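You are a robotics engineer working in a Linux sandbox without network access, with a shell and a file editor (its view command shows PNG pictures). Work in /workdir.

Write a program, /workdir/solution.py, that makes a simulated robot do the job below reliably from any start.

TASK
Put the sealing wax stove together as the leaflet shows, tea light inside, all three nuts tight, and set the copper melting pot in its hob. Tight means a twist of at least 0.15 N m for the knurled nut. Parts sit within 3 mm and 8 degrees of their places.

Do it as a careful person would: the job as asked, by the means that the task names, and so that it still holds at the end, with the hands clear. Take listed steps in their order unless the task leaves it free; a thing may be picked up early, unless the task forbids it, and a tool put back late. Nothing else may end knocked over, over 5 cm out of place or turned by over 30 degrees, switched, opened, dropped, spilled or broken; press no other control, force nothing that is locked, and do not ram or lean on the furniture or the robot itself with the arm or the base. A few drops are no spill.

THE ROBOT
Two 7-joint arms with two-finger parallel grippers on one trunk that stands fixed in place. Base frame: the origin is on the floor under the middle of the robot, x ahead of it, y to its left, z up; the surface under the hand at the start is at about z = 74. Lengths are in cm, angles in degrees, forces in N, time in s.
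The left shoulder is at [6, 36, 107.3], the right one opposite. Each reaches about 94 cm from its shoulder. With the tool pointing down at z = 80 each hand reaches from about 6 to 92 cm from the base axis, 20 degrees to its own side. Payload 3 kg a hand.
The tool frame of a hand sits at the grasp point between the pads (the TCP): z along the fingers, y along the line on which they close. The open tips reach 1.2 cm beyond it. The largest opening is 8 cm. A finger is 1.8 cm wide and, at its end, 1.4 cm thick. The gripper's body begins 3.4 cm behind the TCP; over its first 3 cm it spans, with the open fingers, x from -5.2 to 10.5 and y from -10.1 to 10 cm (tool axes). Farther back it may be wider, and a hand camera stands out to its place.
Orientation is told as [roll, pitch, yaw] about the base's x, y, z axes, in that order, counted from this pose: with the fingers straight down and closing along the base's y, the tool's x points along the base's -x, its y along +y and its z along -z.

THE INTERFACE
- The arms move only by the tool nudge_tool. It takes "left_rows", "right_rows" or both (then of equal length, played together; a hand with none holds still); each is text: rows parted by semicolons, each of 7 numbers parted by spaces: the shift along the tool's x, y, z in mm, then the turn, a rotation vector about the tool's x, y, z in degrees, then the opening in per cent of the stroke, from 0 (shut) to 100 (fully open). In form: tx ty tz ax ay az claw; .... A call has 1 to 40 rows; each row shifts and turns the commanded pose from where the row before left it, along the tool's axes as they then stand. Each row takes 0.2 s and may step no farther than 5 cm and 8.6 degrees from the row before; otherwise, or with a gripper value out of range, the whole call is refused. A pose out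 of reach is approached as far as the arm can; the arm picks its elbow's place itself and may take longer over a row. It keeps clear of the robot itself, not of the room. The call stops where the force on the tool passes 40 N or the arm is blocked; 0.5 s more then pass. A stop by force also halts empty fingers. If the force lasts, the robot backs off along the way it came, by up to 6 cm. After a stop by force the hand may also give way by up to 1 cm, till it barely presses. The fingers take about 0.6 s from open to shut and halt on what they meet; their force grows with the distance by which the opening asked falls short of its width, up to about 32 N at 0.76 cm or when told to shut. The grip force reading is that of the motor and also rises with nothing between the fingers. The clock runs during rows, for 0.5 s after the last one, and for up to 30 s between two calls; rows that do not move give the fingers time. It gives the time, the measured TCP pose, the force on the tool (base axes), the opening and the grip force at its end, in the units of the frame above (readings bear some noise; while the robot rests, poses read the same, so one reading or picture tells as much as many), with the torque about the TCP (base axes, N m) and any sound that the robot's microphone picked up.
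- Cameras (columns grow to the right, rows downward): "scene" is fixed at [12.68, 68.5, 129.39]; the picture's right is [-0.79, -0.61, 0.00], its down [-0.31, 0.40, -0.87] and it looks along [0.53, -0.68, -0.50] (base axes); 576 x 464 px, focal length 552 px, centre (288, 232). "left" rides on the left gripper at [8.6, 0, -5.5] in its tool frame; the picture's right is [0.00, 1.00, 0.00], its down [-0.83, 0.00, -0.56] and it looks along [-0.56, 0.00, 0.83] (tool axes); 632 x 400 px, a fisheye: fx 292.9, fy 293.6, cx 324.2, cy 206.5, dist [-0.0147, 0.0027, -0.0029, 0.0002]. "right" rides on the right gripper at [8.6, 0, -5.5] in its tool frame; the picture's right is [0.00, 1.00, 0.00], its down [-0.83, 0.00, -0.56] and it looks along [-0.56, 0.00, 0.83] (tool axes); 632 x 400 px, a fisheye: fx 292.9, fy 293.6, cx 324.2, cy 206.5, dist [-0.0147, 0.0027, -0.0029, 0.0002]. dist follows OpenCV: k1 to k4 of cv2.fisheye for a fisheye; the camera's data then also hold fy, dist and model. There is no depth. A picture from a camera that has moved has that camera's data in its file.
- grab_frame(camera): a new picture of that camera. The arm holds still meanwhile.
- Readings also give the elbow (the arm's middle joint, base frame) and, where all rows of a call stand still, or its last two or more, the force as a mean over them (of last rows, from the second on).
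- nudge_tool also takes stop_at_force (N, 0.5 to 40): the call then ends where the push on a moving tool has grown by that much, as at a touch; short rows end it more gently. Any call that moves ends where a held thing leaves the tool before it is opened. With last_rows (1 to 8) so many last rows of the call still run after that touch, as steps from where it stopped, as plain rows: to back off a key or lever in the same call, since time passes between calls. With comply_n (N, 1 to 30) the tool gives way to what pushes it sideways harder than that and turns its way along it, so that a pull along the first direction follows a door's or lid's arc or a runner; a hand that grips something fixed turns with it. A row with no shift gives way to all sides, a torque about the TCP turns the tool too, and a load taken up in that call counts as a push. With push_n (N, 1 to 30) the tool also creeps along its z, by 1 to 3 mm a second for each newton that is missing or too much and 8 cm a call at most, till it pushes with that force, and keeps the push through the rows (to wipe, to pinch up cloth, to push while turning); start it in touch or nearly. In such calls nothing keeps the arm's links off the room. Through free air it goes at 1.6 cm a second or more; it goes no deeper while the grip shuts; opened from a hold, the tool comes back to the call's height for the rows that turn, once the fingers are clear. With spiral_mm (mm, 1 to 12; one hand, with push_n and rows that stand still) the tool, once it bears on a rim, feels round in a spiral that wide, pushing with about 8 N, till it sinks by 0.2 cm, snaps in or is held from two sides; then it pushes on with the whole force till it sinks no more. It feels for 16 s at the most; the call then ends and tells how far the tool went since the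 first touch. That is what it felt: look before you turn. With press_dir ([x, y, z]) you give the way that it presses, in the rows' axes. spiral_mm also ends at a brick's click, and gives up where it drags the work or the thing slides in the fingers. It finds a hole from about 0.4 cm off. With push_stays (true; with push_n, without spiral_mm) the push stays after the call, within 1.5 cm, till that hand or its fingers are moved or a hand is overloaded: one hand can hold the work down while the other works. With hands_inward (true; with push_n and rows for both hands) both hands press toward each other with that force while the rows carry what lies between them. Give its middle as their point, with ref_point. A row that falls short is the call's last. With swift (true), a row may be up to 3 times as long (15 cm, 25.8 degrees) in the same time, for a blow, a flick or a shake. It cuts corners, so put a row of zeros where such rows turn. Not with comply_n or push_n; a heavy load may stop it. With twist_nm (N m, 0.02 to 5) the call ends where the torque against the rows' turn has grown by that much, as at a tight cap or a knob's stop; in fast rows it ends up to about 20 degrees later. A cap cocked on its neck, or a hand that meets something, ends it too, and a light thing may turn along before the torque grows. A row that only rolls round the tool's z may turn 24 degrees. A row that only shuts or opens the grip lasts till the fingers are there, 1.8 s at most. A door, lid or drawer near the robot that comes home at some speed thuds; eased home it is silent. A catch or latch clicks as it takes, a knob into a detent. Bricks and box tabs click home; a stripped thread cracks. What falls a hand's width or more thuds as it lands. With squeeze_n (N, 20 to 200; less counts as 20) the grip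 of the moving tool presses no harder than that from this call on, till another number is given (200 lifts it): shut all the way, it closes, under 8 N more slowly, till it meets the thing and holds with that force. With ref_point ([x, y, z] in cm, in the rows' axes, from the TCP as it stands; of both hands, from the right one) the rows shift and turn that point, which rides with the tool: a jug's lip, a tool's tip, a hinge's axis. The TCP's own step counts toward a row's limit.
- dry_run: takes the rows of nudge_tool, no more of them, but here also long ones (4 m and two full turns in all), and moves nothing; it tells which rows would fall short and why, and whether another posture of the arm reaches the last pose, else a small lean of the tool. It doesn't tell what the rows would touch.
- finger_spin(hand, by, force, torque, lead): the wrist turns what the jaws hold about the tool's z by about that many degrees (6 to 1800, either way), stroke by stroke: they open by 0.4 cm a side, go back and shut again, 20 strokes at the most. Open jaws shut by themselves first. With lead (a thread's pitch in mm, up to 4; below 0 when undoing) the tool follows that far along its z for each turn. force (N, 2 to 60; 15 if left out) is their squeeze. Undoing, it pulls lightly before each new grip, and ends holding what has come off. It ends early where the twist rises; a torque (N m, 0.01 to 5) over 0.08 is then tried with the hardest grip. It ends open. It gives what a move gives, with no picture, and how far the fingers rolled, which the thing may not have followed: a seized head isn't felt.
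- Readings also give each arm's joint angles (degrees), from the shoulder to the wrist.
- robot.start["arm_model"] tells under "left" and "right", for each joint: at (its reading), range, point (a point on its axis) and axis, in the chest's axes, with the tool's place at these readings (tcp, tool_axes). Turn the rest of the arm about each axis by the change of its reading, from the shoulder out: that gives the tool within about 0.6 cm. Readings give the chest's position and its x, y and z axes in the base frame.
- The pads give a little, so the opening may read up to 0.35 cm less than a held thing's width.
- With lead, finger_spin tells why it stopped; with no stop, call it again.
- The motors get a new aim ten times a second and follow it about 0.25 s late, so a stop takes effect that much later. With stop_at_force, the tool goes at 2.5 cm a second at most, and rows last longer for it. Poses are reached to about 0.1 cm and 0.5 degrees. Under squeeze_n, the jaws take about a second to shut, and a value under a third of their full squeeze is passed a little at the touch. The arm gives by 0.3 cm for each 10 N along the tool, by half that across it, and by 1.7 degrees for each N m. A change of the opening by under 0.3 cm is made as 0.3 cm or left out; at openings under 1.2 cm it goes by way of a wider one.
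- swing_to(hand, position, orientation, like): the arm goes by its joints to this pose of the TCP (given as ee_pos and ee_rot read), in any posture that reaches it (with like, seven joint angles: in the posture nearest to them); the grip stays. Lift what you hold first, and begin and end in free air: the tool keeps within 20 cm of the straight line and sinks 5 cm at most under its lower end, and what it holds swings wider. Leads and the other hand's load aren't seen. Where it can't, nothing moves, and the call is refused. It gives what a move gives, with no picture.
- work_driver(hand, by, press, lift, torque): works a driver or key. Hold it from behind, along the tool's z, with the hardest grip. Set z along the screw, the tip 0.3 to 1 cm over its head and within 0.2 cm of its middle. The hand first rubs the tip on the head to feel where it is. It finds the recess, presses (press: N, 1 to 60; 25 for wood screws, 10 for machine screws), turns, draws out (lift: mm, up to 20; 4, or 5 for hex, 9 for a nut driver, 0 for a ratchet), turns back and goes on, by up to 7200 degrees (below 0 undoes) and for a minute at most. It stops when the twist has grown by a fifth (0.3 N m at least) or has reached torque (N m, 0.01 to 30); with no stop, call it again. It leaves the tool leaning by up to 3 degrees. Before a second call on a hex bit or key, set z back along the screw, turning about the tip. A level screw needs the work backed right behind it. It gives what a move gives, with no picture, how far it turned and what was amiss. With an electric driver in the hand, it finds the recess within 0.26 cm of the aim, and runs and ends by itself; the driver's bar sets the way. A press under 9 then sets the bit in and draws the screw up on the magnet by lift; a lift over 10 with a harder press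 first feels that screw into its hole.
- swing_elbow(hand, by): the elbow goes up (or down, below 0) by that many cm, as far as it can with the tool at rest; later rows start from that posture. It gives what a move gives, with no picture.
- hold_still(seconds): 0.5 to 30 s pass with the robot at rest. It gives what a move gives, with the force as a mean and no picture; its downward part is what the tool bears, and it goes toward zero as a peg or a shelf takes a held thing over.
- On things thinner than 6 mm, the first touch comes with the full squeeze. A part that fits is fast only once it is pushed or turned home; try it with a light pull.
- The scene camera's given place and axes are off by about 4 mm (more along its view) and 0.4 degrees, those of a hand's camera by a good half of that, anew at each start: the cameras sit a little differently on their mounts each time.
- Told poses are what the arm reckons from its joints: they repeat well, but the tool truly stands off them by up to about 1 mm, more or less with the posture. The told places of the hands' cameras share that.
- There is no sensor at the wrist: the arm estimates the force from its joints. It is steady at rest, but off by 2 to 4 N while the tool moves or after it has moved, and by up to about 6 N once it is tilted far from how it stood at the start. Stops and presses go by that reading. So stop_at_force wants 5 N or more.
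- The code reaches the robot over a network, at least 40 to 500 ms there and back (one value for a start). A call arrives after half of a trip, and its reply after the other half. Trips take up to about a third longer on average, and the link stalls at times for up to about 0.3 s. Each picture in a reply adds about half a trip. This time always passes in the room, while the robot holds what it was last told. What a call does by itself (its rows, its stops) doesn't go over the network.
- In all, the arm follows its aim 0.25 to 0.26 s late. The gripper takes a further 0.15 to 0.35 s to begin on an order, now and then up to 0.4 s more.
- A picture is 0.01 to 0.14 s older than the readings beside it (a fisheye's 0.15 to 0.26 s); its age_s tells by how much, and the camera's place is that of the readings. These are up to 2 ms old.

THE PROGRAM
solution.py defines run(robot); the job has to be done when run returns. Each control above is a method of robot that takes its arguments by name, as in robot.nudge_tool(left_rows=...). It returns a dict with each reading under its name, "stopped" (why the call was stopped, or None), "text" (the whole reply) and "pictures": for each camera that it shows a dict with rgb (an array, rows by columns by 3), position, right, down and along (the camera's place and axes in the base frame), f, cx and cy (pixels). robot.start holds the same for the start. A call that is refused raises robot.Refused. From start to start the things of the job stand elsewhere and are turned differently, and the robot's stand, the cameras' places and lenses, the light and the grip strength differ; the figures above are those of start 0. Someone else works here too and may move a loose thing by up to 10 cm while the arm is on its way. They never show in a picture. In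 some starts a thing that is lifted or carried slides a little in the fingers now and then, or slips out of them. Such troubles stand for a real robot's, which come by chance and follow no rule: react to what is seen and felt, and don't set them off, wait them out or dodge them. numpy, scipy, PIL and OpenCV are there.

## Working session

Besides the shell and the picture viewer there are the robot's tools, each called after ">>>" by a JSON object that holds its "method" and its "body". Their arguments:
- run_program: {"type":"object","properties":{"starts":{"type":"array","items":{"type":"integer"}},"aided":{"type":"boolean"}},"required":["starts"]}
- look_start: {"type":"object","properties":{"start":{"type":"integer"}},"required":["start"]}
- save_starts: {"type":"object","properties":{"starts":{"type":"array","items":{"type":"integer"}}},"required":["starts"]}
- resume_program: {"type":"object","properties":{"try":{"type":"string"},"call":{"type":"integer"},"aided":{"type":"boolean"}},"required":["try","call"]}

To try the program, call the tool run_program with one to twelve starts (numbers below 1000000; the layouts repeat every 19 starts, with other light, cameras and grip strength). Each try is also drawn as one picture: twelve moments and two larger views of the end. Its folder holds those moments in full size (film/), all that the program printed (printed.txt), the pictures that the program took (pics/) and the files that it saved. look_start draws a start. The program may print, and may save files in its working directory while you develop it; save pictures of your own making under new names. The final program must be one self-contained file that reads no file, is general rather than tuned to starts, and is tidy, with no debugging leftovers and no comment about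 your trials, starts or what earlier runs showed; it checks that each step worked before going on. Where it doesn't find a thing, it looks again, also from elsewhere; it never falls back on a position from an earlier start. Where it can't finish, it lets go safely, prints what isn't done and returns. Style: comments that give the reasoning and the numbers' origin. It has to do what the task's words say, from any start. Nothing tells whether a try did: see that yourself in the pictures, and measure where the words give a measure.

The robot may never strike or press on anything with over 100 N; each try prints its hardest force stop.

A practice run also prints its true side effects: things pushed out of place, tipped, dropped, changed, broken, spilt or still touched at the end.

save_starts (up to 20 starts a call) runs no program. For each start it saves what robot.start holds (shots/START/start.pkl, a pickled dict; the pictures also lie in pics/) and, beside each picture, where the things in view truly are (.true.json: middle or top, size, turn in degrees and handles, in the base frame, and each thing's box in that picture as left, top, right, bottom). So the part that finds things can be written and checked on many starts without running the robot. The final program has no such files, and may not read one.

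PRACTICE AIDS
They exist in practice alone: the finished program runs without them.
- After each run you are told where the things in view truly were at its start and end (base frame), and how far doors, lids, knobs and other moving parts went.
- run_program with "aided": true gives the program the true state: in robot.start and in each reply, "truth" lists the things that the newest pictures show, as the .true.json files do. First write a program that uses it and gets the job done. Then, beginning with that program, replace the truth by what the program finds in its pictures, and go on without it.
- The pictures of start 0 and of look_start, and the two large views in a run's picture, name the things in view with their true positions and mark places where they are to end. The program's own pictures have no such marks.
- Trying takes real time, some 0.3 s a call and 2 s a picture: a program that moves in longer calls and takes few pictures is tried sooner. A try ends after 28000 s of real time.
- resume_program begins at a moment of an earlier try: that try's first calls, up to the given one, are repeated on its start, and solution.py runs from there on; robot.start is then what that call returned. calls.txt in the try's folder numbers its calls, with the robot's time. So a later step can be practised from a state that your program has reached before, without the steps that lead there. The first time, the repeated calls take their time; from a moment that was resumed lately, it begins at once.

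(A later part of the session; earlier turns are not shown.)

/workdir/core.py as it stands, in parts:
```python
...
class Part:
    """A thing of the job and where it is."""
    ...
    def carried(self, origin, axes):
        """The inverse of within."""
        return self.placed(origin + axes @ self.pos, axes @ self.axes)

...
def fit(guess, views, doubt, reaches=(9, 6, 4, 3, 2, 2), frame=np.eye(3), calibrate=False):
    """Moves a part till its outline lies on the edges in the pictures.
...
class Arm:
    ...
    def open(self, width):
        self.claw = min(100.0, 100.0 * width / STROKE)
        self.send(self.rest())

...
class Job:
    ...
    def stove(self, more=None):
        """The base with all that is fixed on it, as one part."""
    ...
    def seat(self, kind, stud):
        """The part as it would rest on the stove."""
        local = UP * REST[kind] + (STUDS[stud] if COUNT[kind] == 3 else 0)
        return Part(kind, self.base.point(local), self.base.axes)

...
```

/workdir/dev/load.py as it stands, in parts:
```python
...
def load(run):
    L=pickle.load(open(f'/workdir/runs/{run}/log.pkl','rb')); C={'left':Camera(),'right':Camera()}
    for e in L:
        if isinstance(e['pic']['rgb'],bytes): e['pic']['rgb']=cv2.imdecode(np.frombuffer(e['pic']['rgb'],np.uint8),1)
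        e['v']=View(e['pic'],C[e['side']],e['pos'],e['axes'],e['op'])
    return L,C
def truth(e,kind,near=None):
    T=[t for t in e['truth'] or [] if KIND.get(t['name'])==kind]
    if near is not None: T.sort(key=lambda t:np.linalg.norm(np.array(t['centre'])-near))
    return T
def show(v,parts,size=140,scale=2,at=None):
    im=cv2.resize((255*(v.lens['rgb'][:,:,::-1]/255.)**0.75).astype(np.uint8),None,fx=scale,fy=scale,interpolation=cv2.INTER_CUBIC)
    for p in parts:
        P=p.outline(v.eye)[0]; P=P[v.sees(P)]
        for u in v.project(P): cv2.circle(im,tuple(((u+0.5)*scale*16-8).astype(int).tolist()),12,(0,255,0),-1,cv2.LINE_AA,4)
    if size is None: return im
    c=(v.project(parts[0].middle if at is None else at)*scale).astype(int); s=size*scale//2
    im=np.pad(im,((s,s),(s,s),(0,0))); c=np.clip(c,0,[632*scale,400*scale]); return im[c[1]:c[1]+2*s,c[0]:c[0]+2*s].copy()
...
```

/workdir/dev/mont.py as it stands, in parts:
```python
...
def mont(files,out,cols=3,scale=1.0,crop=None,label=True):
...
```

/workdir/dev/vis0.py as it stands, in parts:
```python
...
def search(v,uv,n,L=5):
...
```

>>> {"method": "run_program", "body": {"starts": [38,39,42,44,46,47,48,49,50,53,54,56], "aided": true}}

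```text
start 38: the program ran to its end; ended at 1215 s after 683 calls; force stops 0; side effects: none; picture: runs/018_start38/film.png
truly, at the start (base frame, cm): stove base middle [72.6, 2.4, 79.0], turned 97.0 degrees; tea light middle [55.0, -32.3, 75.5], turned -132.0 degrees; brass pillar middle [76.3, 22.7, 77.2], turned -6.0 degrees; brass pillar middle [61.6, 5.4, 77.2], turned 179.0 degrees; brass pillar middle [57.6, 37.5, 77.2], turned -109.0 degrees; hob plate middle [63.1, 19.1, 76.5], turned -89.0 degrees; copper melting pot middle [59.7, -17.9, 76.2], turned -150.0 degrees; knurled nut middle [67.6, -10.2, 75.6], turned -79.0 degrees; knurled nut middle [60.9, -30.1, 75.6], turned -116.0 degrees; knurled nut middle [75.3, -28.0, 75.6], turned -55.0 degrees
truly, at the end (base frame, cm): stove base middle [70.7, 0.8, 79.0], turned 95.0 degrees; tea light middle [70.8, 0.8, 77.4], turned 171.0 degrees; brass pillar middle [66.2, 0.4, 79.4], turned -23.0 degrees; brass pillar middle [72.7, 4.9, 79.4], turned 170.0 degrees; brass pillar middle [73.4, -2.9, 79.4], turned -144.0 degrees; hob plate middle [70.8, 0.8, 81.9], turned -145.0 degrees; copper melting pot middle [70.7, 0.8, 82.5], turned -161.0 degrees; knurled nut middle [72.7, 4.9, 82.8], turned -156.0 degrees; knurled nut middle [73.3, -3.0, 82.8], turned -113.0 degrees; knurled nut middle [66.1, 0.4, 82.8], turned -51.0 degrees
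tea light: the tea light has been moved
The stove is built.

start 39: the program ran to its end; ended at 1165 s after 624 calls; force stops 0; side effects: none; picture: runs/018_start39/film.png
truly, at the start (base frame, cm): stove base middle [82.7, 0.0, 79.0], turned 61.0 degrees; tea light middle [66.4, -19.4, 75.7], turned -94.0 degrees; brass pillar middle [79.8, 28.3, 77.2], turned 77.0 degrees; brass pillar middle [84.0, 25.5, 77.2], turned -50.0 degrees; brass pillar middle [79.8, 13.7, 77.2], turned -103.0 degrees; hob plate middle [69.5, 22.8, 76.5], turned -94.0 degrees; copper melting pot middle [78.9, -19.0, 76.2], turned -101.0 degrees; knurled nut middle [67.0, -2.6, 75.6], turned 128.0 degrees; knurled nut middle [59.8, -28.0, 75.6], turned 150.0 degrees; knurled nut middle [67.4, -12.0, 75.6], turned -154.0 degrees; stove work board middle [74.3, 4.4, 75.1], turned -94.0 degrees
truly, at the end (base frame, cm): stove base middle [66.7, 1.0, 79.0], turned 56.0 degrees; tea light middle [66.8, 1.0, 77.4], turned -22.0 degrees; brass pillar middle [66.4, -3.6, 79.4], turned 40.0 degrees; brass pillar middle [63.0, 3.5, 79.4], turned -68.0 degrees; brass pillar middle [70.9, 3.0, 79.4], turned -123.0 degrees; hob plate middle [66.8, 0.9, 81.9], turned -64.0 degrees; copper melting pot middle [66.8, 0.9, 82.5], turned -90.0 degrees; knurled nut middle [62.9, 3.5, 82.8], turned 85.0 degrees; knurled nut middle [66.4, -3.6, 82.8], turned 131.0 degrees; knurled nut middle [70.9, 3.0, 82.8], turned 141.0 degrees
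nut 2: the fingers did not close on the nut
The stove is built.

start 42: the program ran to its end; ended at 1125 s after 709 calls; force stops 0; side effects: none; picture: runs/018_start42/film.png
truly, at the start (base frame, cm): stove base middle [67.8, -5.6, 79.0], turned 38.0 degrees; tea light middle [75.2, -37.5, 75.7], turned -121.0 degrees; brass pillar middle [66.4, 28.7, 77.2], turned -155.0 degrees; brass pillar middle [78.8, 11.0, 77.2], turned -93.0 degrees; brass pillar middle [60.4, 26.5, 77.2], turned 101.0 degrees; hob plate middle [63.0, 12.0, 76.5], turned -90.0 degrees; copper melting pot middle [62.6, -41.0, 76.2], turned -63.0 degrees; knurled nut middle [79.5, -19.4, 75.6], turned -92.0 degrees; knurled nut middle [53.8, -36.3, 75.1], turned 14.0 degrees; knurled nut middle [62.1, -26.7, 75.6], turned -3.0 degrees; stove work board middle [69.0, -6.0, 75.1], turned -90.0 degrees
truly, at the end (base frame, cm): stove base middle [61.5, -6.2, 79.0], turned 36.0 degrees; tea light middle [61.4, -6.1, 77.4], turned -55.0 degrees; brass pillar middle [59.6, -10.4, 79.4], turned 155.0 degrees; brass pillar middle [66.0, -5.8, 79.4], turned -110.0 degrees; brass pillar middle [58.8, -2.5, 79.4], turned 70.0 degrees; hob plate middle [61.4, -6.2, 81.9], turned -84.0 degrees; copper melting pot middle [61.4, -6.2, 82.5], turned 2.0 degrees; knurled nut middle [66.0, -5.7, 82.8], turned -107.0 degrees; knurled nut middle [59.6, -10.3, 82.8], turned 14.0 degrees; knurled nut middle [58.8, -2.4, 82.8], turned -107.0 degrees; stove work board middle [69.1, -6.0, 75.1], turned -90.0 degrees
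nut 1: the stove is no longer where it was seen
The stove is built.

start 44: the program ran to its end; ended at 963 s after 597 calls; force stops 0; side effects: none; picture: runs/018_start44/film.png
truly, at the start (base frame, cm): stove base middle [63.5, 8.4, 79.0], turned -92.0 degrees; tea light middle [68.0, -23.9, 75.7], turned -24.0 degrees; brass pillar middle [79.8, 24.1, 77.2], turned -164.0 degrees; brass pillar middle [75.2, 5.0, 77.2], turned -119.0 degrees; brass pillar middle [51.6, 5.4, 76.3], turned -150.0 degrees; hob plate middle [65.0, 26.3, 76.5], turned -92.0 degrees; copper melting pot middle [75.2, -16.5, 76.2], turned -13.0 degrees; knurled nut middle [67.2, -6.5, 75.6], turned 39.0 degrees; knurled nut middle [55.3, -17.5, 75.6], turned 52.0 degrees; knurled nut middle [58.2, -27.3, 75.6], turned 62.0 degrees; stove work board middle [70.3, 8.1, 75.1], turned -92.0 degrees
truly, at the end (base frame, cm): stove base middle [63.5, 8.2, 79.0], turned -102.0 degrees; tea light middle [63.5, 8.2, 77.4], turned 9.0 degrees; brass pillar middle [67.9, 7.3, 79.4], turned 169.0 degrees; brass pillar middle [62.1, 12.5, 79.4], turned -108.0 degrees; brass pillar middle [60.5, 4.8, 79.4], turned -175.0 degrees; hob plate middle [63.5, 8.2, 81.9], turned -102.0 degrees; copper melting pot middle [63.5, 8.2, 82.5], turned 20.0 degrees; knurled nut middle [62.0, 12.6, 82.8], turned -23.0 degrees; knurled nut middle [60.4, 4.8, 82.8], turned 25.0 degrees; knurled nut middle [68.0, 7.3, 82.8], turned 36.0 degrees; stove work board middle [70.3, 8.1, 75.1], turned -92.0 degrees
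melting pot: the pot has been moved
The stove is built.

start 46: the program ran to its end; ended at 988 s after 607 calls; force stops 0; side effects: none; picture: runs/018_start46/film.png
truly, at the start (base frame, cm): stove base middle [76.2, -6.7, 79.0], turned 19.0 degrees; tea light middle [75.7, -30.8, 75.7], turned -28.0 degrees; brass pillar middle [53.1, 16.8, 76.3], turned -115.0 degrees; brass pillar middle [60.3, 32.8, 77.2], turned 0.0 degrees; brass pillar middle [58.8, 28.5, 77.2], turned 73.0 degrees; hob plate middle [63.0, 17.0, 76.5], turned -90.0 degrees; copper melting pot middle [56.0, -24.1, 76.2], turned 83.0 degrees; knurled nut middle [74.5, 4.7, 75.6], turned 111.0 degrees; knurled nut middle [62.2, -17.6, 75.6], turned 143.0 degrees; knurled nut middle [75.3, -23.1, 75.6], turned 12.0 degrees; stove work board middle [69.0, -1.0, 75.1], turned -90.0 degrees
truly, at the end (base frame, cm): stove base middle [61.4, -1.2, 79.0], turned 12.0 degrees; tea light middle [61.4, -1.2, 77.4], turned 15.0 degrees; brass pillar middle [60.4, 3.2, 79.4], turned -136.0 degrees; brass pillar middle [65.8, -2.6, 79.4], turned -35.0 degrees; brass pillar middle [57.9, -4.3, 79.4], turned -7.0 degrees; hob plate middle [61.4, -1.3, 81.9], turned -108.0 degrees; copper melting pot middle [61.4, -1.3, 82.5], turned 113.0 degrees; knurled nut middle [60.4, 3.3, 82.8], turned 156.0 degrees; knurled nut middle [58.0, -4.3, 82.8], turned 87.0 degrees; knurled nut middle [65.8, -2.6, 82.8], turned -16.0 degrees
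The stove is built.

start 47: the program ran to its end; ended at 984 s after 638 calls; force stops 0; side effects: none; picture: runs/018_start47/film.png
truly, at the start (base frame, cm): stove base middle [79.3, 2.7, 79.0], turned 99.0 degrees; tea light middle [60.2, -19.5, 75.7], turned 159.0 degrees; brass pillar middle [56.3, 15.4, 76.3], turned 22.0 degrees; brass pillar middle [64.5, 7.9, 77.2], turned -157.0 degrees; brass pillar middle [83.5, 18.0, 77.2], turned 92.0 degrees; hob plate middle [69.6, 25.4, 76.5], turned -92.0 degrees; copper melting pot middle [73.1, -28.7, 76.2], turned -121.0 degrees; knurled nut middle [76.9, 15.3, 75.6], turned 26.0 degrees; knurled nut middle [64.3, -25.1, 75.6], turned 108.0 degrees; knurled nut middle [67.3, -14.1, 75.6], turned -126.0 degrees; stove work board middle [75.0, 7.2, 75.1], turned -92.0 degrees
truly, at the end (base frame, cm): stove base middle [67.0, -1.0, 79.0], turned 94.0 degrees; tea light middle [66.9, -0.9, 77.4], turned 147.0 degrees; brass pillar middle [62.4, -1.3, 79.4], turned 0.0 degrees; brass pillar middle [69.0, 3.1, 79.4], turned -103.0 degrees; brass pillar middle [69.5, -4.8, 79.4], turned 77.0 degrees; hob plate middle [66.9, -1.0, 81.9], turned -147.0 degrees; copper melting pot middle [67.0, -1.0, 82.5], turned -118.0 degrees; knurled nut middle [62.4, -1.3, 82.8], turned -13.0 degrees; knurled nut middle [69.5, -4.8, 82.8], turned 99.0 degrees; knurled nut middle [69.0, 3.1, 82.8], turned 175.0 degrees; stove work board middle [75.0, 7.2, 75.1], turned -92.0 degrees
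The stove is built.

start 48: the program ran to its end; ended at 1254 s after 737 calls; force stops 0; side effects: none; picture: runs/018_start48/film.png
truly, at the start (base frame, cm): stove base middle [56.4, -13.3, 79.0], turned -120.0 degrees; tea light middle [65.4, -42.0, 75.7], turned 45.0 degrees; brass pillar middle [71.3, 17.0, 77.2], turned -76.0 degrees; brass pillar middle [56.5, 20.7, 77.2], turned 70.0 degrees; brass pillar middle [62.9, 20.1, 77.2], turned 63.0 degrees; hob plate middle [61.6, 3.7, 76.5], turned -88.0 degrees; copper melting pot middle [59.1, -47.9, 76.2], turned 169.0 degrees; knurled nut middle [72.2, -5.4, 75.6], turned -138.0 degrees; knurled nut middle [56.7, -39.0, 75.6], turned -49.0 degrees; knurled nut middle [68.6, -49.5, 75.6], turned 25.0 degrees
truly, at the end (base frame, cm): stove base middle [60.9, -14.3, 79.0], turned -122.0 degrees; tea light middle [60.9, -14.3, 77.4], turned 73.0 degrees; brass pillar middle [61.1, -9.8, 79.4], turned -114.0 degrees; brass pillar middle [56.9, -16.5, 79.4], turned 30.0 degrees; hob plate middle [61.0, -14.4, 81.9], turned -2.0 degrees; copper melting pot middle [61.0, -14.4, 82.5], turned -148.0 degrees; knurled nut middle [61.1, -9.7, 82.8], turned -132.0 degrees; knurled nut middle [56.9, -16.5, 82.8], turned -62.0 degrees; knurled nut middle [64.8, -16.8, 82.8], turned 26.0 degrees; stove work board middle [68.4, -14.0, 75.1], turned -88.0 degrees; blue tape gun middle [71.4, 60.7, 76.9], turned 5.0 degrees
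pillar 1: the part slipped out of the fingers
hob plate: the part slipped out of the fingers
hob plate: the plate cannot be gripped where it lies
The stove is built.

start 49: the program ran to its end; ended at 478 s after 304 calls; force stops 0; side effects: none; picture: runs/018_start49/film.png
truly, at the start (base frame, cm): stove base middle [73.4, -3.3, 79.0], turned -85.0 degrees; tea light middle [76.6, -22.3, 75.7], turned -101.0 degrees; brass pillar middle [63.2, -7.9, 77.2], turned 25.0 degrees; brass pillar middle [72.8, 6.9, 77.2], turned 10.0 degrees; brass pillar middle [52.6, 24.1, 76.3], turned -29.0 degrees; hob plate middle [63.7, 12.5, 76.5], turned -90.0 degrees; copper melting pot middle [62.0, -28.6, 76.2], turned 103.0 degrees; knurled nut middle [71.4, -17.1, 75.6], turned -81.0 degrees; knurled nut middle [75.9, -33.4, 75.6], turned 51.0 degrees; knurled nut middle [69.4, -40.6, 75.6], turned 18.0 degrees; stove work board middle [69.6, -5.5, 75.1], turned -90.0 degrees
truly, at the end (base frame, cm): stove base middle [61.7, -5.4, 79.0], turned -86.0 degrees; tea light middle [61.8, -5.4, 77.4], turned -52.0 degrees; brass pillar middle [66.4, -5.1, 79.4], turned 68.0 degrees; brass pillar middle [59.1, -1.6, 79.4], turned 7.0 degrees; brass pillar middle [59.8, -9.5, 79.4], turned -69.0 degrees; hob plate middle [61.8, -5.4, 81.9], turned -86.0 degrees; copper melting pot middle [62.0, -28.6, 76.2], turned 103.0 degrees; knurled nut middle [65.7, -16.8, 75.6], turned -134.0 degrees; knurled nut middle [75.9, -33.4, 75.6], turned 51.0 degrees; knurled nut middle [69.4, -40.6, 75.6], turned 18.0 degrees; stove work board middle [69.6, -5.5, 75.1], turned -90.0 degrees
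nut 1: the part slipped out of the fingers
nut 1: the nut cannot be gripped where it lies
nut 1: the nut cannot be gripped where it lies
nut 1: the nut cannot be gripped where it lies
nut 1: the nut cannot be gripped where it lies
Not done: nut 1, running down nut 1, nut 2, running down nut 2, nut 3, running down nut 3, tightening nut 1, tightening nut 2, tightening nut 3, melting pot

start 50: the program ran to its end; ended at 1164 s after 766 calls; force stops 0; side effects: none; picture: runs/018_start50/film.png
truly, at the start (base frame, cm): stove base middle [78.4, -0.5, 79.0], turned 5.0 degrees; tea light middle [67.5, -30.1, 75.7], turned 149.0 degrees; brass pillar middle [73.0, 33.3, 77.2], turned -171.0 degrees; brass pillar middle [69.1, -1.7, 77.2], turned -94.0 degrees; brass pillar middle [78.0, 19.9, 77.2], turned 119.0 degrees; hob plate middle [68.8, 20.4, 76.5], turned -90.0 degrees; copper melting pot middle [77.9, -32.4, 76.2], turned -2.0 degrees; knurled nut middle [81.3, 12.1, 75.6], turned -90.0 degrees; knurled nut middle [59.5, -24.3, 75.1], turned -106.0 degrees; knurled nut middle [59.5, -16.1, 75.1], turned 52.0 degrees; stove work board middle [74.8, 2.4, 75.1], turned -90.0 degrees
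truly, at the end (base frame, cm): stove base middle [66.8, -0.4, 79.0], turned 0.0 degrees; tea light middle [66.9, -0.3, 77.4], turned 180.0 degrees; brass pillar middle [70.8, -2.6, 79.4], turned 168.0 degrees; brass pillar middle [66.9, 4.2, 79.4], turned -129.0 degrees; brass pillar middle [62.9, -2.6, 79.4], turned 99.0 degrees; hob plate middle [66.9, -0.4, 81.9], turned -120.0 degrees; copper melting pot middle [66.8, -0.3, 82.5], turned 88.0 degrees; knurled nut middle [62.9, -2.7, 82.8], turned -134.0 degrees; knurled nut middle [70.8, -2.7, 82.8], turned -127.0 degrees; knurled nut middle [66.8, 4.2, 82.8], turned 13.0 degrees
base: the pillar is no longer where it was seen
The stove is built.

start 53: the program ran to its end; ended at 1338 s after 762 calls; force stops 0; side effects: none; picture: runs/018_start53/film.png
truly, at the start (base frame, cm): stove base middle [72.8, 3.9, 79.0], turned 13.0 degrees; tea light middle [54.4, -20.1, 75.5], turned -90.0 degrees; brass pillar middle [54.2, 32.0, 77.2], turned 90.0 degrees; brass pillar middle [57.7, 2.8, 77.2], turned 126.0 degrees; brass pillar middle [71.9, 14.4, 77.2], turned -143.0 degrees; hob plate middle [62.5, 18.6, 76.5], turned -89.0 degrees; copper melting pot middle [61.4, -25.6, 76.2], turned -162.0 degrees; knurled nut middle [71.7, -9.2, 75.6], turned 164.0 degrees; knurled nut middle [78.5, -16.2, 75.6], turned -41.0 degrees; knurled nut middle [77.5, -26.0, 75.6], turned -28.0 degrees; stove work board middle [68.9, 0.8, 75.1], turned -89.0 degrees
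truly, at the end (base frame, cm): stove base middle [61.4, -7.7, 79.0], turned 9.0 degrees; tea light middle [61.3, -7.6, 77.4], turned -51.0 degrees; brass pillar middle [65.6, -9.3, 79.4], turned 56.0 degrees; brass pillar middle [60.7, -3.2, 79.4], turned 123.0 degrees; brass pillar middle [57.8, -10.6, 79.4], turned -177.0 degrees; hob plate middle [61.5, -7.6, 81.9], turned -111.0 degrees; copper melting pot middle [61.4, -7.6, 82.5], turned -124.0 degrees; knurled nut middle [60.7, -3.1, 82.8], turned 178.0 degrees; knurled nut middle [57.8, -10.6, 82.8], turned -50.0 degrees; knurled nut middle [65.7, -9.3, 82.8], turned -39.0 degrees
nut 1: the nut is no longer where it was seen
The stove is built.

start 54: the program ran to its end; ended at 276 s after 153 calls; force stops 0; side effects: none; picture: runs/018_start54/film.png
truly, at the start (base frame, cm): stove base middle [58.3, -0.4, 79.0], turned -151.0 degrees; tea light middle [69.3, -28.5, 75.7], turned 178.0 degrees; brass pillar middle [75.7, 9.3, 77.2], turned -153.0 degrees; brass pillar middle [51.3, 25.1, 76.3], turned -132.0 degrees; brass pillar middle [79.6, 6.7, 77.2], turned 139.0 degrees; hob plate middle [63.0, 17.0, 76.5], turned -90.0 degrees; copper melting pot middle [77.7, -26.4, 76.2], turned 121.0 degrees; knurled nut middle [75.4, -7.6, 75.6], turned -18.0 degrees; knurled nut middle [70.8, -34.8, 75.6], turned -41.0 degrees; knurled nut middle [65.2, -19.6, 75.6], turned -74.0 degrees; stove work board middle [69.0, -1.0, 75.1], turned -90.0 degrees
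truly, at the end (base frame, cm): stove base middle [61.4, -0.9, 79.0], turned -151.0 degrees; tea light middle [61.4, -0.9, 77.4], turned -153.0 degrees; brass pillar middle [75.7, 9.3, 77.2], turned -153.0 degrees; brass pillar middle [51.3, 25.1, 76.3], turned -132.0 degrees; brass pillar middle [79.6, 6.7, 77.2], turned 139.0 degrees; hob plate middle [63.0, 17.0, 76.5], turned -90.0 degrees; copper melting pot middle [77.7, -26.4, 76.2], turned 121.0 degrees; knurled nut middle [75.4, -7.6, 75.6], turned -18.0 degrees; knurled nut middle [70.8, -34.8, 75.6], turned -41.0 degrees; knurled nut middle [65.2, -19.6, 75.6], turned -74.0 degrees
tea light: the tea light does not sit in its place
tea light: the tea light is no longer where it was seen
tea light: no tea light is to be seen
tea light: the tea light is no longer where it was seen
tea light: no tea light is to be seen
Not done: tea light, pillar 1, pillar 2, pillar 3, hob plate, nut 1, running down nut 1, nut 2, running down nut 2, nut 3, running down nut 3, tightening nut 1, tightening nut 2, tightening nut 3, melting pot

start 56: the program ran to its end; ended at 1356 s after 708 calls; force stops 0; side effects: none; picture: runs/018_start56/film.png
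truly, at the start (base frame, cm): stove base middle [76.0, -9.6, 79.0], turned -164.0 degrees; tea light middle [75.4, -36.0, 75.7], turned 102.0 degrees; brass pillar middle [51.3, 17.9, 76.3], turned -53.0 degrees; brass pillar middle [80.1, 6.9, 77.2], turned 95.0 degrees; brass pillar middle [67.3, 26.3, 77.2], turned 110.0 degrees; hob plate middle [63.1, 10.0, 76.5], turned -90.0 degrees; copper melting pot middle [62.2, -24.4, 76.2], turned 58.0 degrees; knurled nut middle [53.5, 3.1, 74.9], turned 14.0 degrees; knurled nut middle [73.7, -28.6, 75.6], turned -36.0 degrees; knurled nut middle [56.2, -34.3, 75.6], turned -172.0 degrees; stove work board middle [69.2, -8.0, 75.1], turned -90.0 degrees; stove leaflet middle [96.6, 6.8, 87.3], turned -88.0 degrees
truly, at the end (base frame, cm): stove base middle [62.0, -8.4, 79.0], turned -167.0 degrees; tea light middle [62.0, -8.3, 77.4], turned 84.0 degrees; brass pillar middle [57.7, -7.0, 79.4], turned -85.0 degrees; brass pillar middle [65.4, -5.3, 79.4], turned 80.0 degrees; brass pillar middle [63.0, -12.8, 79.4], turned 74.0 degrees; hob plate middle [62.0, -8.4, 81.9], turned -47.0 degrees; copper melting pot middle [62.0, -8.3, 82.5], turned 57.0 degrees; knurled nut middle [65.4, -5.2, 82.8], turned 9.0 degrees; knurled nut middle [57.6, -7.0, 82.8], turned -33.0 degrees; knurled nut middle [63.0, -12.9, 82.8], turned -169.0 degrees; stove work board middle [69.3, -7.9, 75.1], turned -90.0 degrees
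The stove is built.
```

```bash
cd /workdir; for s in 49 54 42 48; do echo "## $s"; grep -B3 -A2 '!!' runs/018_start$s/trace.txt | grep -v "stroke\|^--" | sed 's/  */ /g; s/array//g; s/; the commanded.*//' | cut -c1-235 | head -22; done
```

```text
## 49
 362.0 pick nut [ 71.39 -17.14 76.35] [ 0 0 90]
 372.6 picked, hover support 0.69
 372.6 #245 STOP row 6 (right hand): the held thing left the tool
 374.1 !! MISHAP in send the part slipped out of the fingers pic 72 call 245 [(([ 56.05, 36.01, 101.9 ]), ([ 0.1, -0.1, -0.3]), 5.42), (([ 70.99, -16.27, 86.56]), ([ 0.1, -0.1, 85.1]), 0.0)]
 376.5 elbow right [30.29, -30.01, 128.2]
 385.4 survey pot(62,-29|0.95) nut(66,-17|0.96 t175) nut(69,-41|0.83) nut(76,-33|0.76)
 401.5 inspect right 0.60 [61.75 -5.41] 4 err [ 0.05 -0.01 0.05] tilt 0/0 dyaw 0.0
 401.5 measure ('nut', 0) 0.08 None
 406.9 examine right nut [ 65.66 -16.77 76.31] err [-0.05 0.02 0.01] tilt 179/180
 406.9 !! MISHAP in shift the nut cannot be gripped where it lies pic 80 call 264 [(([ 56.12, 36.03, 102.07]), ([0.3, 0.2, 0.1]), 7.99), (([ 65.19, -16.56, 87.99]), ([ 0. , 0. , -22.1]), 7.92)]
 415.1 survey pot(62,-29|0.97) nut(66,-17|0.96 t175) nut(69,-41|0.83) nut(76,-33|0.75)
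 429.6 examine right nut [ 65.66 -16.75 76.22] err [-0.05 0.06 -0.08] tilt 178/180
 429.6 !! MISHAP in shift the nut cannot be gripped where it lies pic 86 call 277 [(([ 55.96, 36.01, 102.03]), ([ 0. , -0.2, 0.2]), 7.99), (([ 65.24, -17.18, 87.99]), ([ 0. , 0.2, 57.7]), 7.92)]
 438.6 survey pot(62,-29|0.95) nut(66,-17|0.95 t176) nut(69,-41|0.83) nut(76,-33|0.76)
 452.9 examine right nut [ 65.67 -16.79 76.35] err [-0.04 0.01 0.05] tilt 179/180
 452.9 !! MISHAP in shift the nut cannot be gripped where it lies pic 92 call 290 [(([ 55.86, 36.01, 101.91]), ([-0.1, 0.2, 0.2]), 7.99), (([ 65.4 , -16.98, 87.93]), ([-0.1, 0.3, 57.9]), 7.92)]
 461.7 survey pot(62,-29|0.96) nut(66,-17|0.95 t176) nut(69,-41|0.83) nut(76,-33|0.76)
 474.9 examine right nut [ 65.68 -16.76 76.3 ] err [-0.03 0.05 -0. ] tilt 179/180
 474.9 !! MISHAP in shift the nut cannot be gripped where it lies pic 98 call 303 [(([ 55.95, 35.99, 102. ]), ([ 0. , 0.3, -0.2]), 7.99), (([ 65.32, -17.07, 88.05]), ([-0.1, -0.3, 58.1]), 7.92)]
## 54
 176.1 lowered True [61.3 -0.91 78.72] [-0.1 -5.9 -0.8] high -0.00
 185.0 inspect right 0.84 [61.26 -0.93] 59 err [-0.14 -0.03 0.05] tilt 0/0 dyaw 0.1
 185.0 measure ('tea light', 0) 0.77 [0.04 0.06 0.35]
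 185.0 !! MISHAP in mount the tea light does not sit in its place pic 37 call 112 [(([ 56.03, 36.03, 102.07]), ([0. , 0.1, 0.1]), 8.0), (([61.81, 0.56, 92.02]), ([ 0.1, -0.2, 72.4]), 4.77)]
 195.4 survey pla(63,17|0.78) tea(52,26|0.52 t82) pot(78,-26|0.86) nut(65,-20|0.87) nut(71,-35|0.81) nut(75,-8|0.78) pil(76,9|0.74) pil(79,7|0.74)
 195.4 site [61.18 -0.89 74.9 ] base [61.18 -0.89 74.9 ]
 210.1 !! MISHAP in examine the tea light is no longer where it was seen pic 43 call 124 [(([50.62, 25.76, 87.99]), ([ 0.2, 0.1, -53. ]), 8.0), (([ 55.91, -36. , 101.97]), ([ 0. , -0.1, 0.2]), 7.97)]
 220.8 survey pla(63,17|0.80) pot(77,-26|0.93) nut(65,-20|0.93) nut(75,-8|0.82) nut(71,-35|0.82) pil(76,9|0.74) pil(79,7|0.74) pil(51,25|0.66)
 220.8 site [61.18 -0.88 74.9 ] base [61.18 -0.88 74.9 ]
 220.8 !! MISHAP in take no tea light is to be seen pic 47 call 132 [(([ 56.03, 8. , 101.98]), ([0. , 0.3, 0.1]), 8.0), (([ 56.08, -36.05, 102.01]), ([-0.1, -0.1, -0.1]), 7.97)]
 239.0 survey pla(63,17|0.82) tea(84,8|0.52 t17) pot(78,-26|0.93) nut(65,-20|0.92) nut(75,-8|0.87) nut(71,-35|0.80) pil(75,9|0.77) pil(51,25|0.69) pil(79,7|0.71)
 239.0 site [61.16 -0.91 74.9 ] base [61.16 -0.91 74.9 ]
 254.1 !! MISHAP in examine the tea light is no longer where it was seen pic 53 call 144 [(([83.43, 10.01, 88.02]), ([ 0. , -8.2, -59.5]), 8.0), (([ 56.1 , -36.05, 101.93]), ([ 0. , -0.1, 0.4]), 7.97)]
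 265.3 survey pla(63,17|0.81) pot(78,-26|0.92) nut(65,-20|0.91) nut(71,-35|0.85) nut(75,-8|0.79) pil(76,9|0.74) pil(79,7|0.73) pil(51,25|0.67)
 265.3 site [61.17 -0.9 74.9 ] base [61.17 -0.9 74.9 ]
 265.3 !! MISHAP in take no tea light is to be seen pic 57 call 152 [(([ 56.04, 7.95, 101.99]), ([0. , 0.3, 0.2]), 8.0), (([ 55.97, -36. , 102.02]), ([ 0. , -0.2, 0. ]), 7.97)]
## 42
 395.2 pick nut [ 62.26 -26.7 76.35] [ 0 0 15]
 405.8 picked, hover support 0.91
 411.1 watch pic 74 op 2.38 err [0.06 0.07 0.07] tilt 0/0
 411.1 !! MISHAP in locate the stove is no longer where it was seen pic 74 call 262 [(([ 55.85, 35.99, 101.94]), ([-0.2, -0.1, 0. ]), 5.43), (([65.57, -5.32, 85.97]), ([ 0. , 0.2, 29.7]), 2.38)]
 421.2 survey pot(63,-41|0.90) nut(57,-36|0.87) nut(80,-19|0.85 t10)
 435.7 watch pic 79 op 2.38 err [0.12 0.02 0.03] tilt 0/1
## 48
 200.6 pick pillar [71.28 16.98 78.7 ] [ 0 0 345]
 211.8 picked, hover support 0.92
 211.8 #122 STOP row 4 (left hand): the held thing left the tool
 213.1 !! MISHAP in send the part slipped out of the fingers pic 41 call 122 [(([71.22, 16.96, 88.26]), ([ -0.2, -0.2, -15.1]), 0.0), (([ 55.92, -35.97, 102.08]), ([-0.2, 0. , 0. ]), 4.75)]
 223.8 survey pla(61,4|0.85) pot(59,-48|0.93) nut(72,-5|0.83) nut(57,-39|0.88) nut(69,-49|0.81 t10) pil(63,20|0.74) pil(56,21|0.76) pil(71,17|0.70)
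 239.8 inspect right 0.74 [ 60.67 -14.32] 90 err [-0.03 0.08 0.05] tilt 0/0 dyaw 0.5
 378.3 pick plate [63.37 6.96 76.82] [ 0. 0. -27.97]
 390.8 picked, hover support 0.88
 390.8 #223 STOP row 4 (left hand): the held thing left the tool
 392.3 !! MISHAP in send the part slipped out of the fingers pic 71 call 223 [(([63.52, 5.86, 85.44]), ([ 0. , -0.3, -29.7]), 0.0), (([ 56.06, -35.9 , 102. ]), ([ 0. , -0.4, 0.4]), 7.95)]
 404.5 survey pla(62,4|0.90) pot(59,-48|0.91) nut(72,-5|0.87) nut(57,-39|0.85) nut(69,-49|0.81 t9)
 418.8 inspect right 0.26 [ 60.68 -14.3 ] 91 err [-0.02 0.1 0.05] tilt 0/0 dyaw -0.0
 418.8 measure ('plate', 0) 0.15 None
 428.5 examine left plate [61.74 4.19 76.35] err [ 0.04 -0.01 0.05] tilt 0/0 dyaw 0.0
 428.5 !! MISHAP in shift the plate cannot be gripped where it lies pic 79 call 242 [(([61.53, 4.64, 88.05]), ([ -0.1, 0.1, -69.8]), 8.0), (([ 55.98, -35.94, 102.02]), ([-0.3, 0.1, 0.2]), 7.95)]
 439.9 survey pla(62,4|0.80) pot(59,-48|0.87) nut(57,-39|0.87) nut(72,-5|0.83) nut(69,-49|0.81 t9)
 450.6 examine left plate [61.74 4.17 76.31] err [ 0.04 -0.03 0.01] tilt 0/0 dyaw -0.1
```

View /workdir/runs/018_start49/film.png

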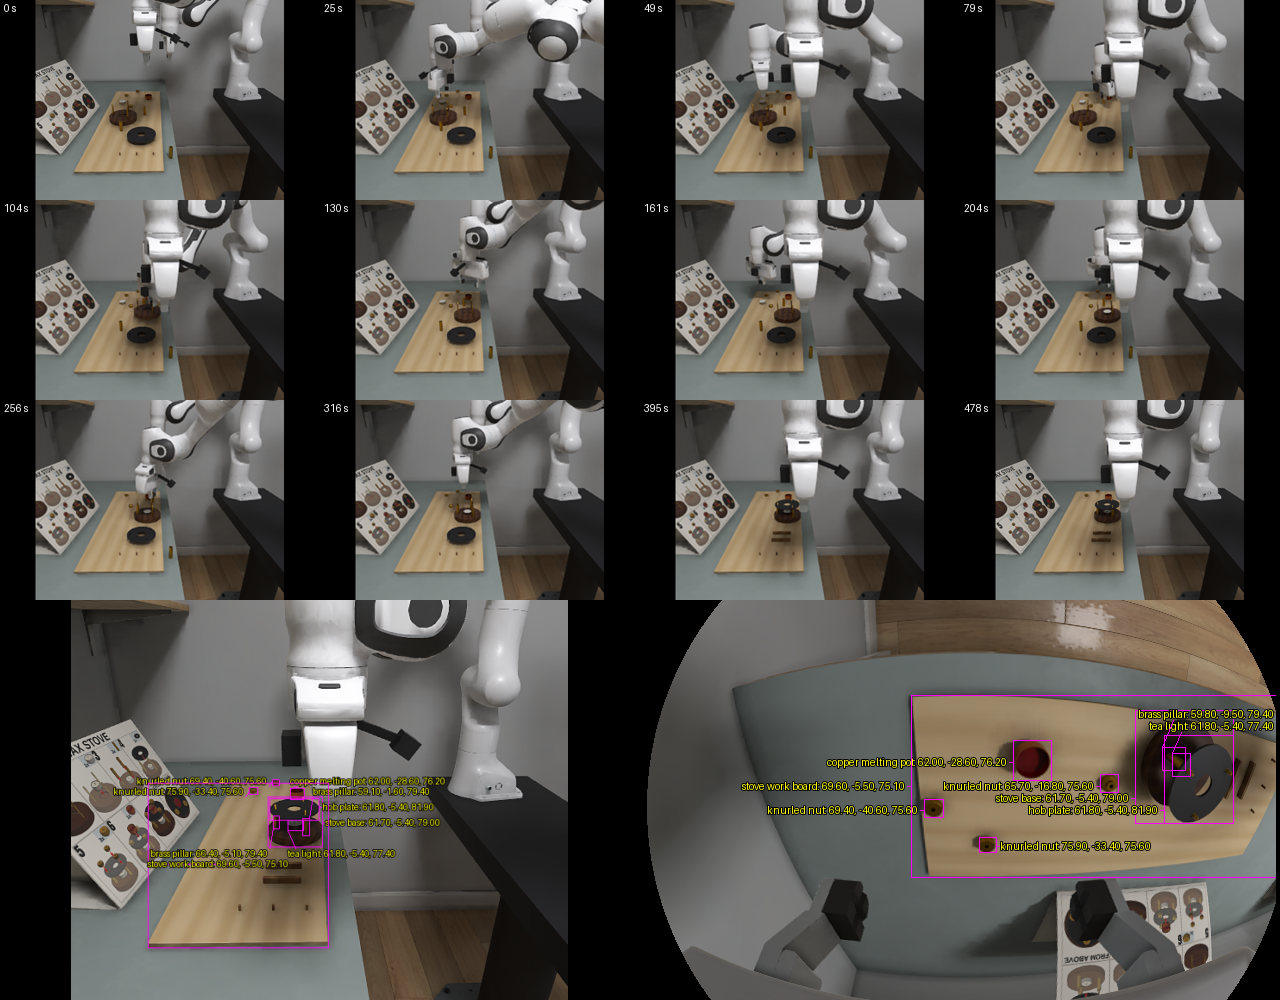

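```bash
cd /workdir; python - <<'E'
import re,glob,numpy as np
np.set_printoptions(precision=2,suppress=True,linewidth=200)
D={};S={}
for f in sorted(glob.glob('runs/01[78]_*/trace.txt')):
    step=''
    for l in open(f):
        if '== ' in l: step=re.sub(r' \d','',l.split('== ')[1].split(' call')[0])
        m=re.search(r"measure \('([a-z ]+)', \d\) (\S+) \[(.*)\]",l)
        if m: D.setdefault(step,[]).append([float(m[2]),*map(float,m[3].split())])
        m=re.search(r"(locate|inspect \w+|hover support) (\d\S+)",l)
        if m: S.setdefault((m[1][:5],step),[]).append(float(m[2]))
for k,v in D.items(): v=np.array(v); print(k,len(v),'sup min %.2f'%v[:,0].min(),'xy max %.2f'%np.hypot(v[:,1],v[:,2]).max(),'z',np.percentile(v[:,3],[0,10,50,90,100]))
for k,v in sorted(S.items()): print(k,len(v),np.sort(v)[:3],np.median(v))
E
cat > dev/t19.py <<'E'
exec(open('dev/load.py').read()); exec(open('core.py').read())
class Fake:
    def __init__(s,n): s.start=pickle.load(open(f'shots/{n}/start.pkl','rb'))
def job(e):
    J=Job(Fake(0)); J.base=Part('base',*e['base']); J.mounted=e['mounted']; e['v'].camera.error=e['err']; return J
if __name__=='__main__':
  ims=[]
  L,C=load('018_start54'); J=job(L[37]); s=J.seat('tea light',0); ims+=[show(L[i]['v'],[s],size=100,scale=4) for i in (36,37)]
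  L,C=load('018_start42'); e=L[74]; J=job(e); v=e['v']; v.cover=[Part(*e['held']).carried(v.tcp,v.axes)]; st=J.stove()
  f=fit(st,[v],np.array([1.0,1.0,0.1,1e-4,1e-4,0.1]),(9,7,5,3,2,2)); print(st.pos,st.yaw,f.pos,f.yaw,f.support,truth(e,'base')[0]['centre'],truth(e,'plate')[0]['centre'])
  ims+=[show(v,[st],size=400,scale=1),show(v,[f],size=400,scale=1)]
  mont(ims,'pics/a.png',4,0.9)
E
python dev/t19.py
```

```text
tea light 19 sup min 0.74 xy max 0.15 z [0.17 0.2  0.24 0.32 0.35]
pillar 54 sup min 0.71 xy max 0.18 z [-0.09 -0.03  0.06  0.16  0.19]
hob plate 18 sup min 0.65 xy max 0.13 z [0.01 0.02 0.04 0.11 0.19]
nut 47 sup min 0.61 xy max 0.22 z [-0.07  0.    0.06  0.19  0.25]
running down nut 47 sup min 0.60 xy max 0.21 z [-0.05 -0.    0.05  0.22  0.32]
melting pot 12 sup min 0.73 xy max 0.24 z [0.07 0.08 0.11 0.14 0.15]
('hover', 'base') 28 [0.73 0.82 0.84] 0.9
('hover', 'hob plate') 19 [0.87 0.87 0.87] 0.9
('hover', 'melting pot') 12 [0.8  0.86 0.88] 0.905
('hover', 'nut') 52 [0.69 0.85 0.86] 0.905
('hover', 'pillar') 56 [0.77 0.78 0.85] 0.94
('hover', 'tea light') 33 [0.57 0.58 0.62] 0.73
('inspe', 'hob plate') 19 [0.26 0.7  0.76] 0.8
('inspe', 'melting pot') 12 [0.75 0.79 0.79] 0.805
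('inspe', 'nut') 48 [0.6  0.71 0.73] 0.78
('inspe', 'pillar') 55 [0.74 0.81 0.82] 0.87
('inspe', 'running down nut') 47 [0.71 0.71 0.73] 0.77
('inspe', 'tea light') 30 [0.8  0.82 0.82] 0.86
('inspe', 'tightening nut') 54 [0.68 0.74 0.74] 0.805
('locat', 'hob plate') 19 [0.5  0.7  0.71] 0.87
('locat', 'melting pot') 12 [0.65 0.65 0.67] 0.705
('locat', 'nut') 47 [0.52 0.57 0.59] 0.7
('locat', 'pillar') 54 [0.76 0.78 0.78] 0.855
('locat', 'tea light') 31 [0.81 0.81 0.83] 0.89
[61.06 -5.96 74.9 ] 8.244752688793131 [61.06 -5.9  75.22] 5.535680274709971 0.49079754601226994 [61.1, -6.0, 79.0] [61.1, -6.0, 82.1]
```

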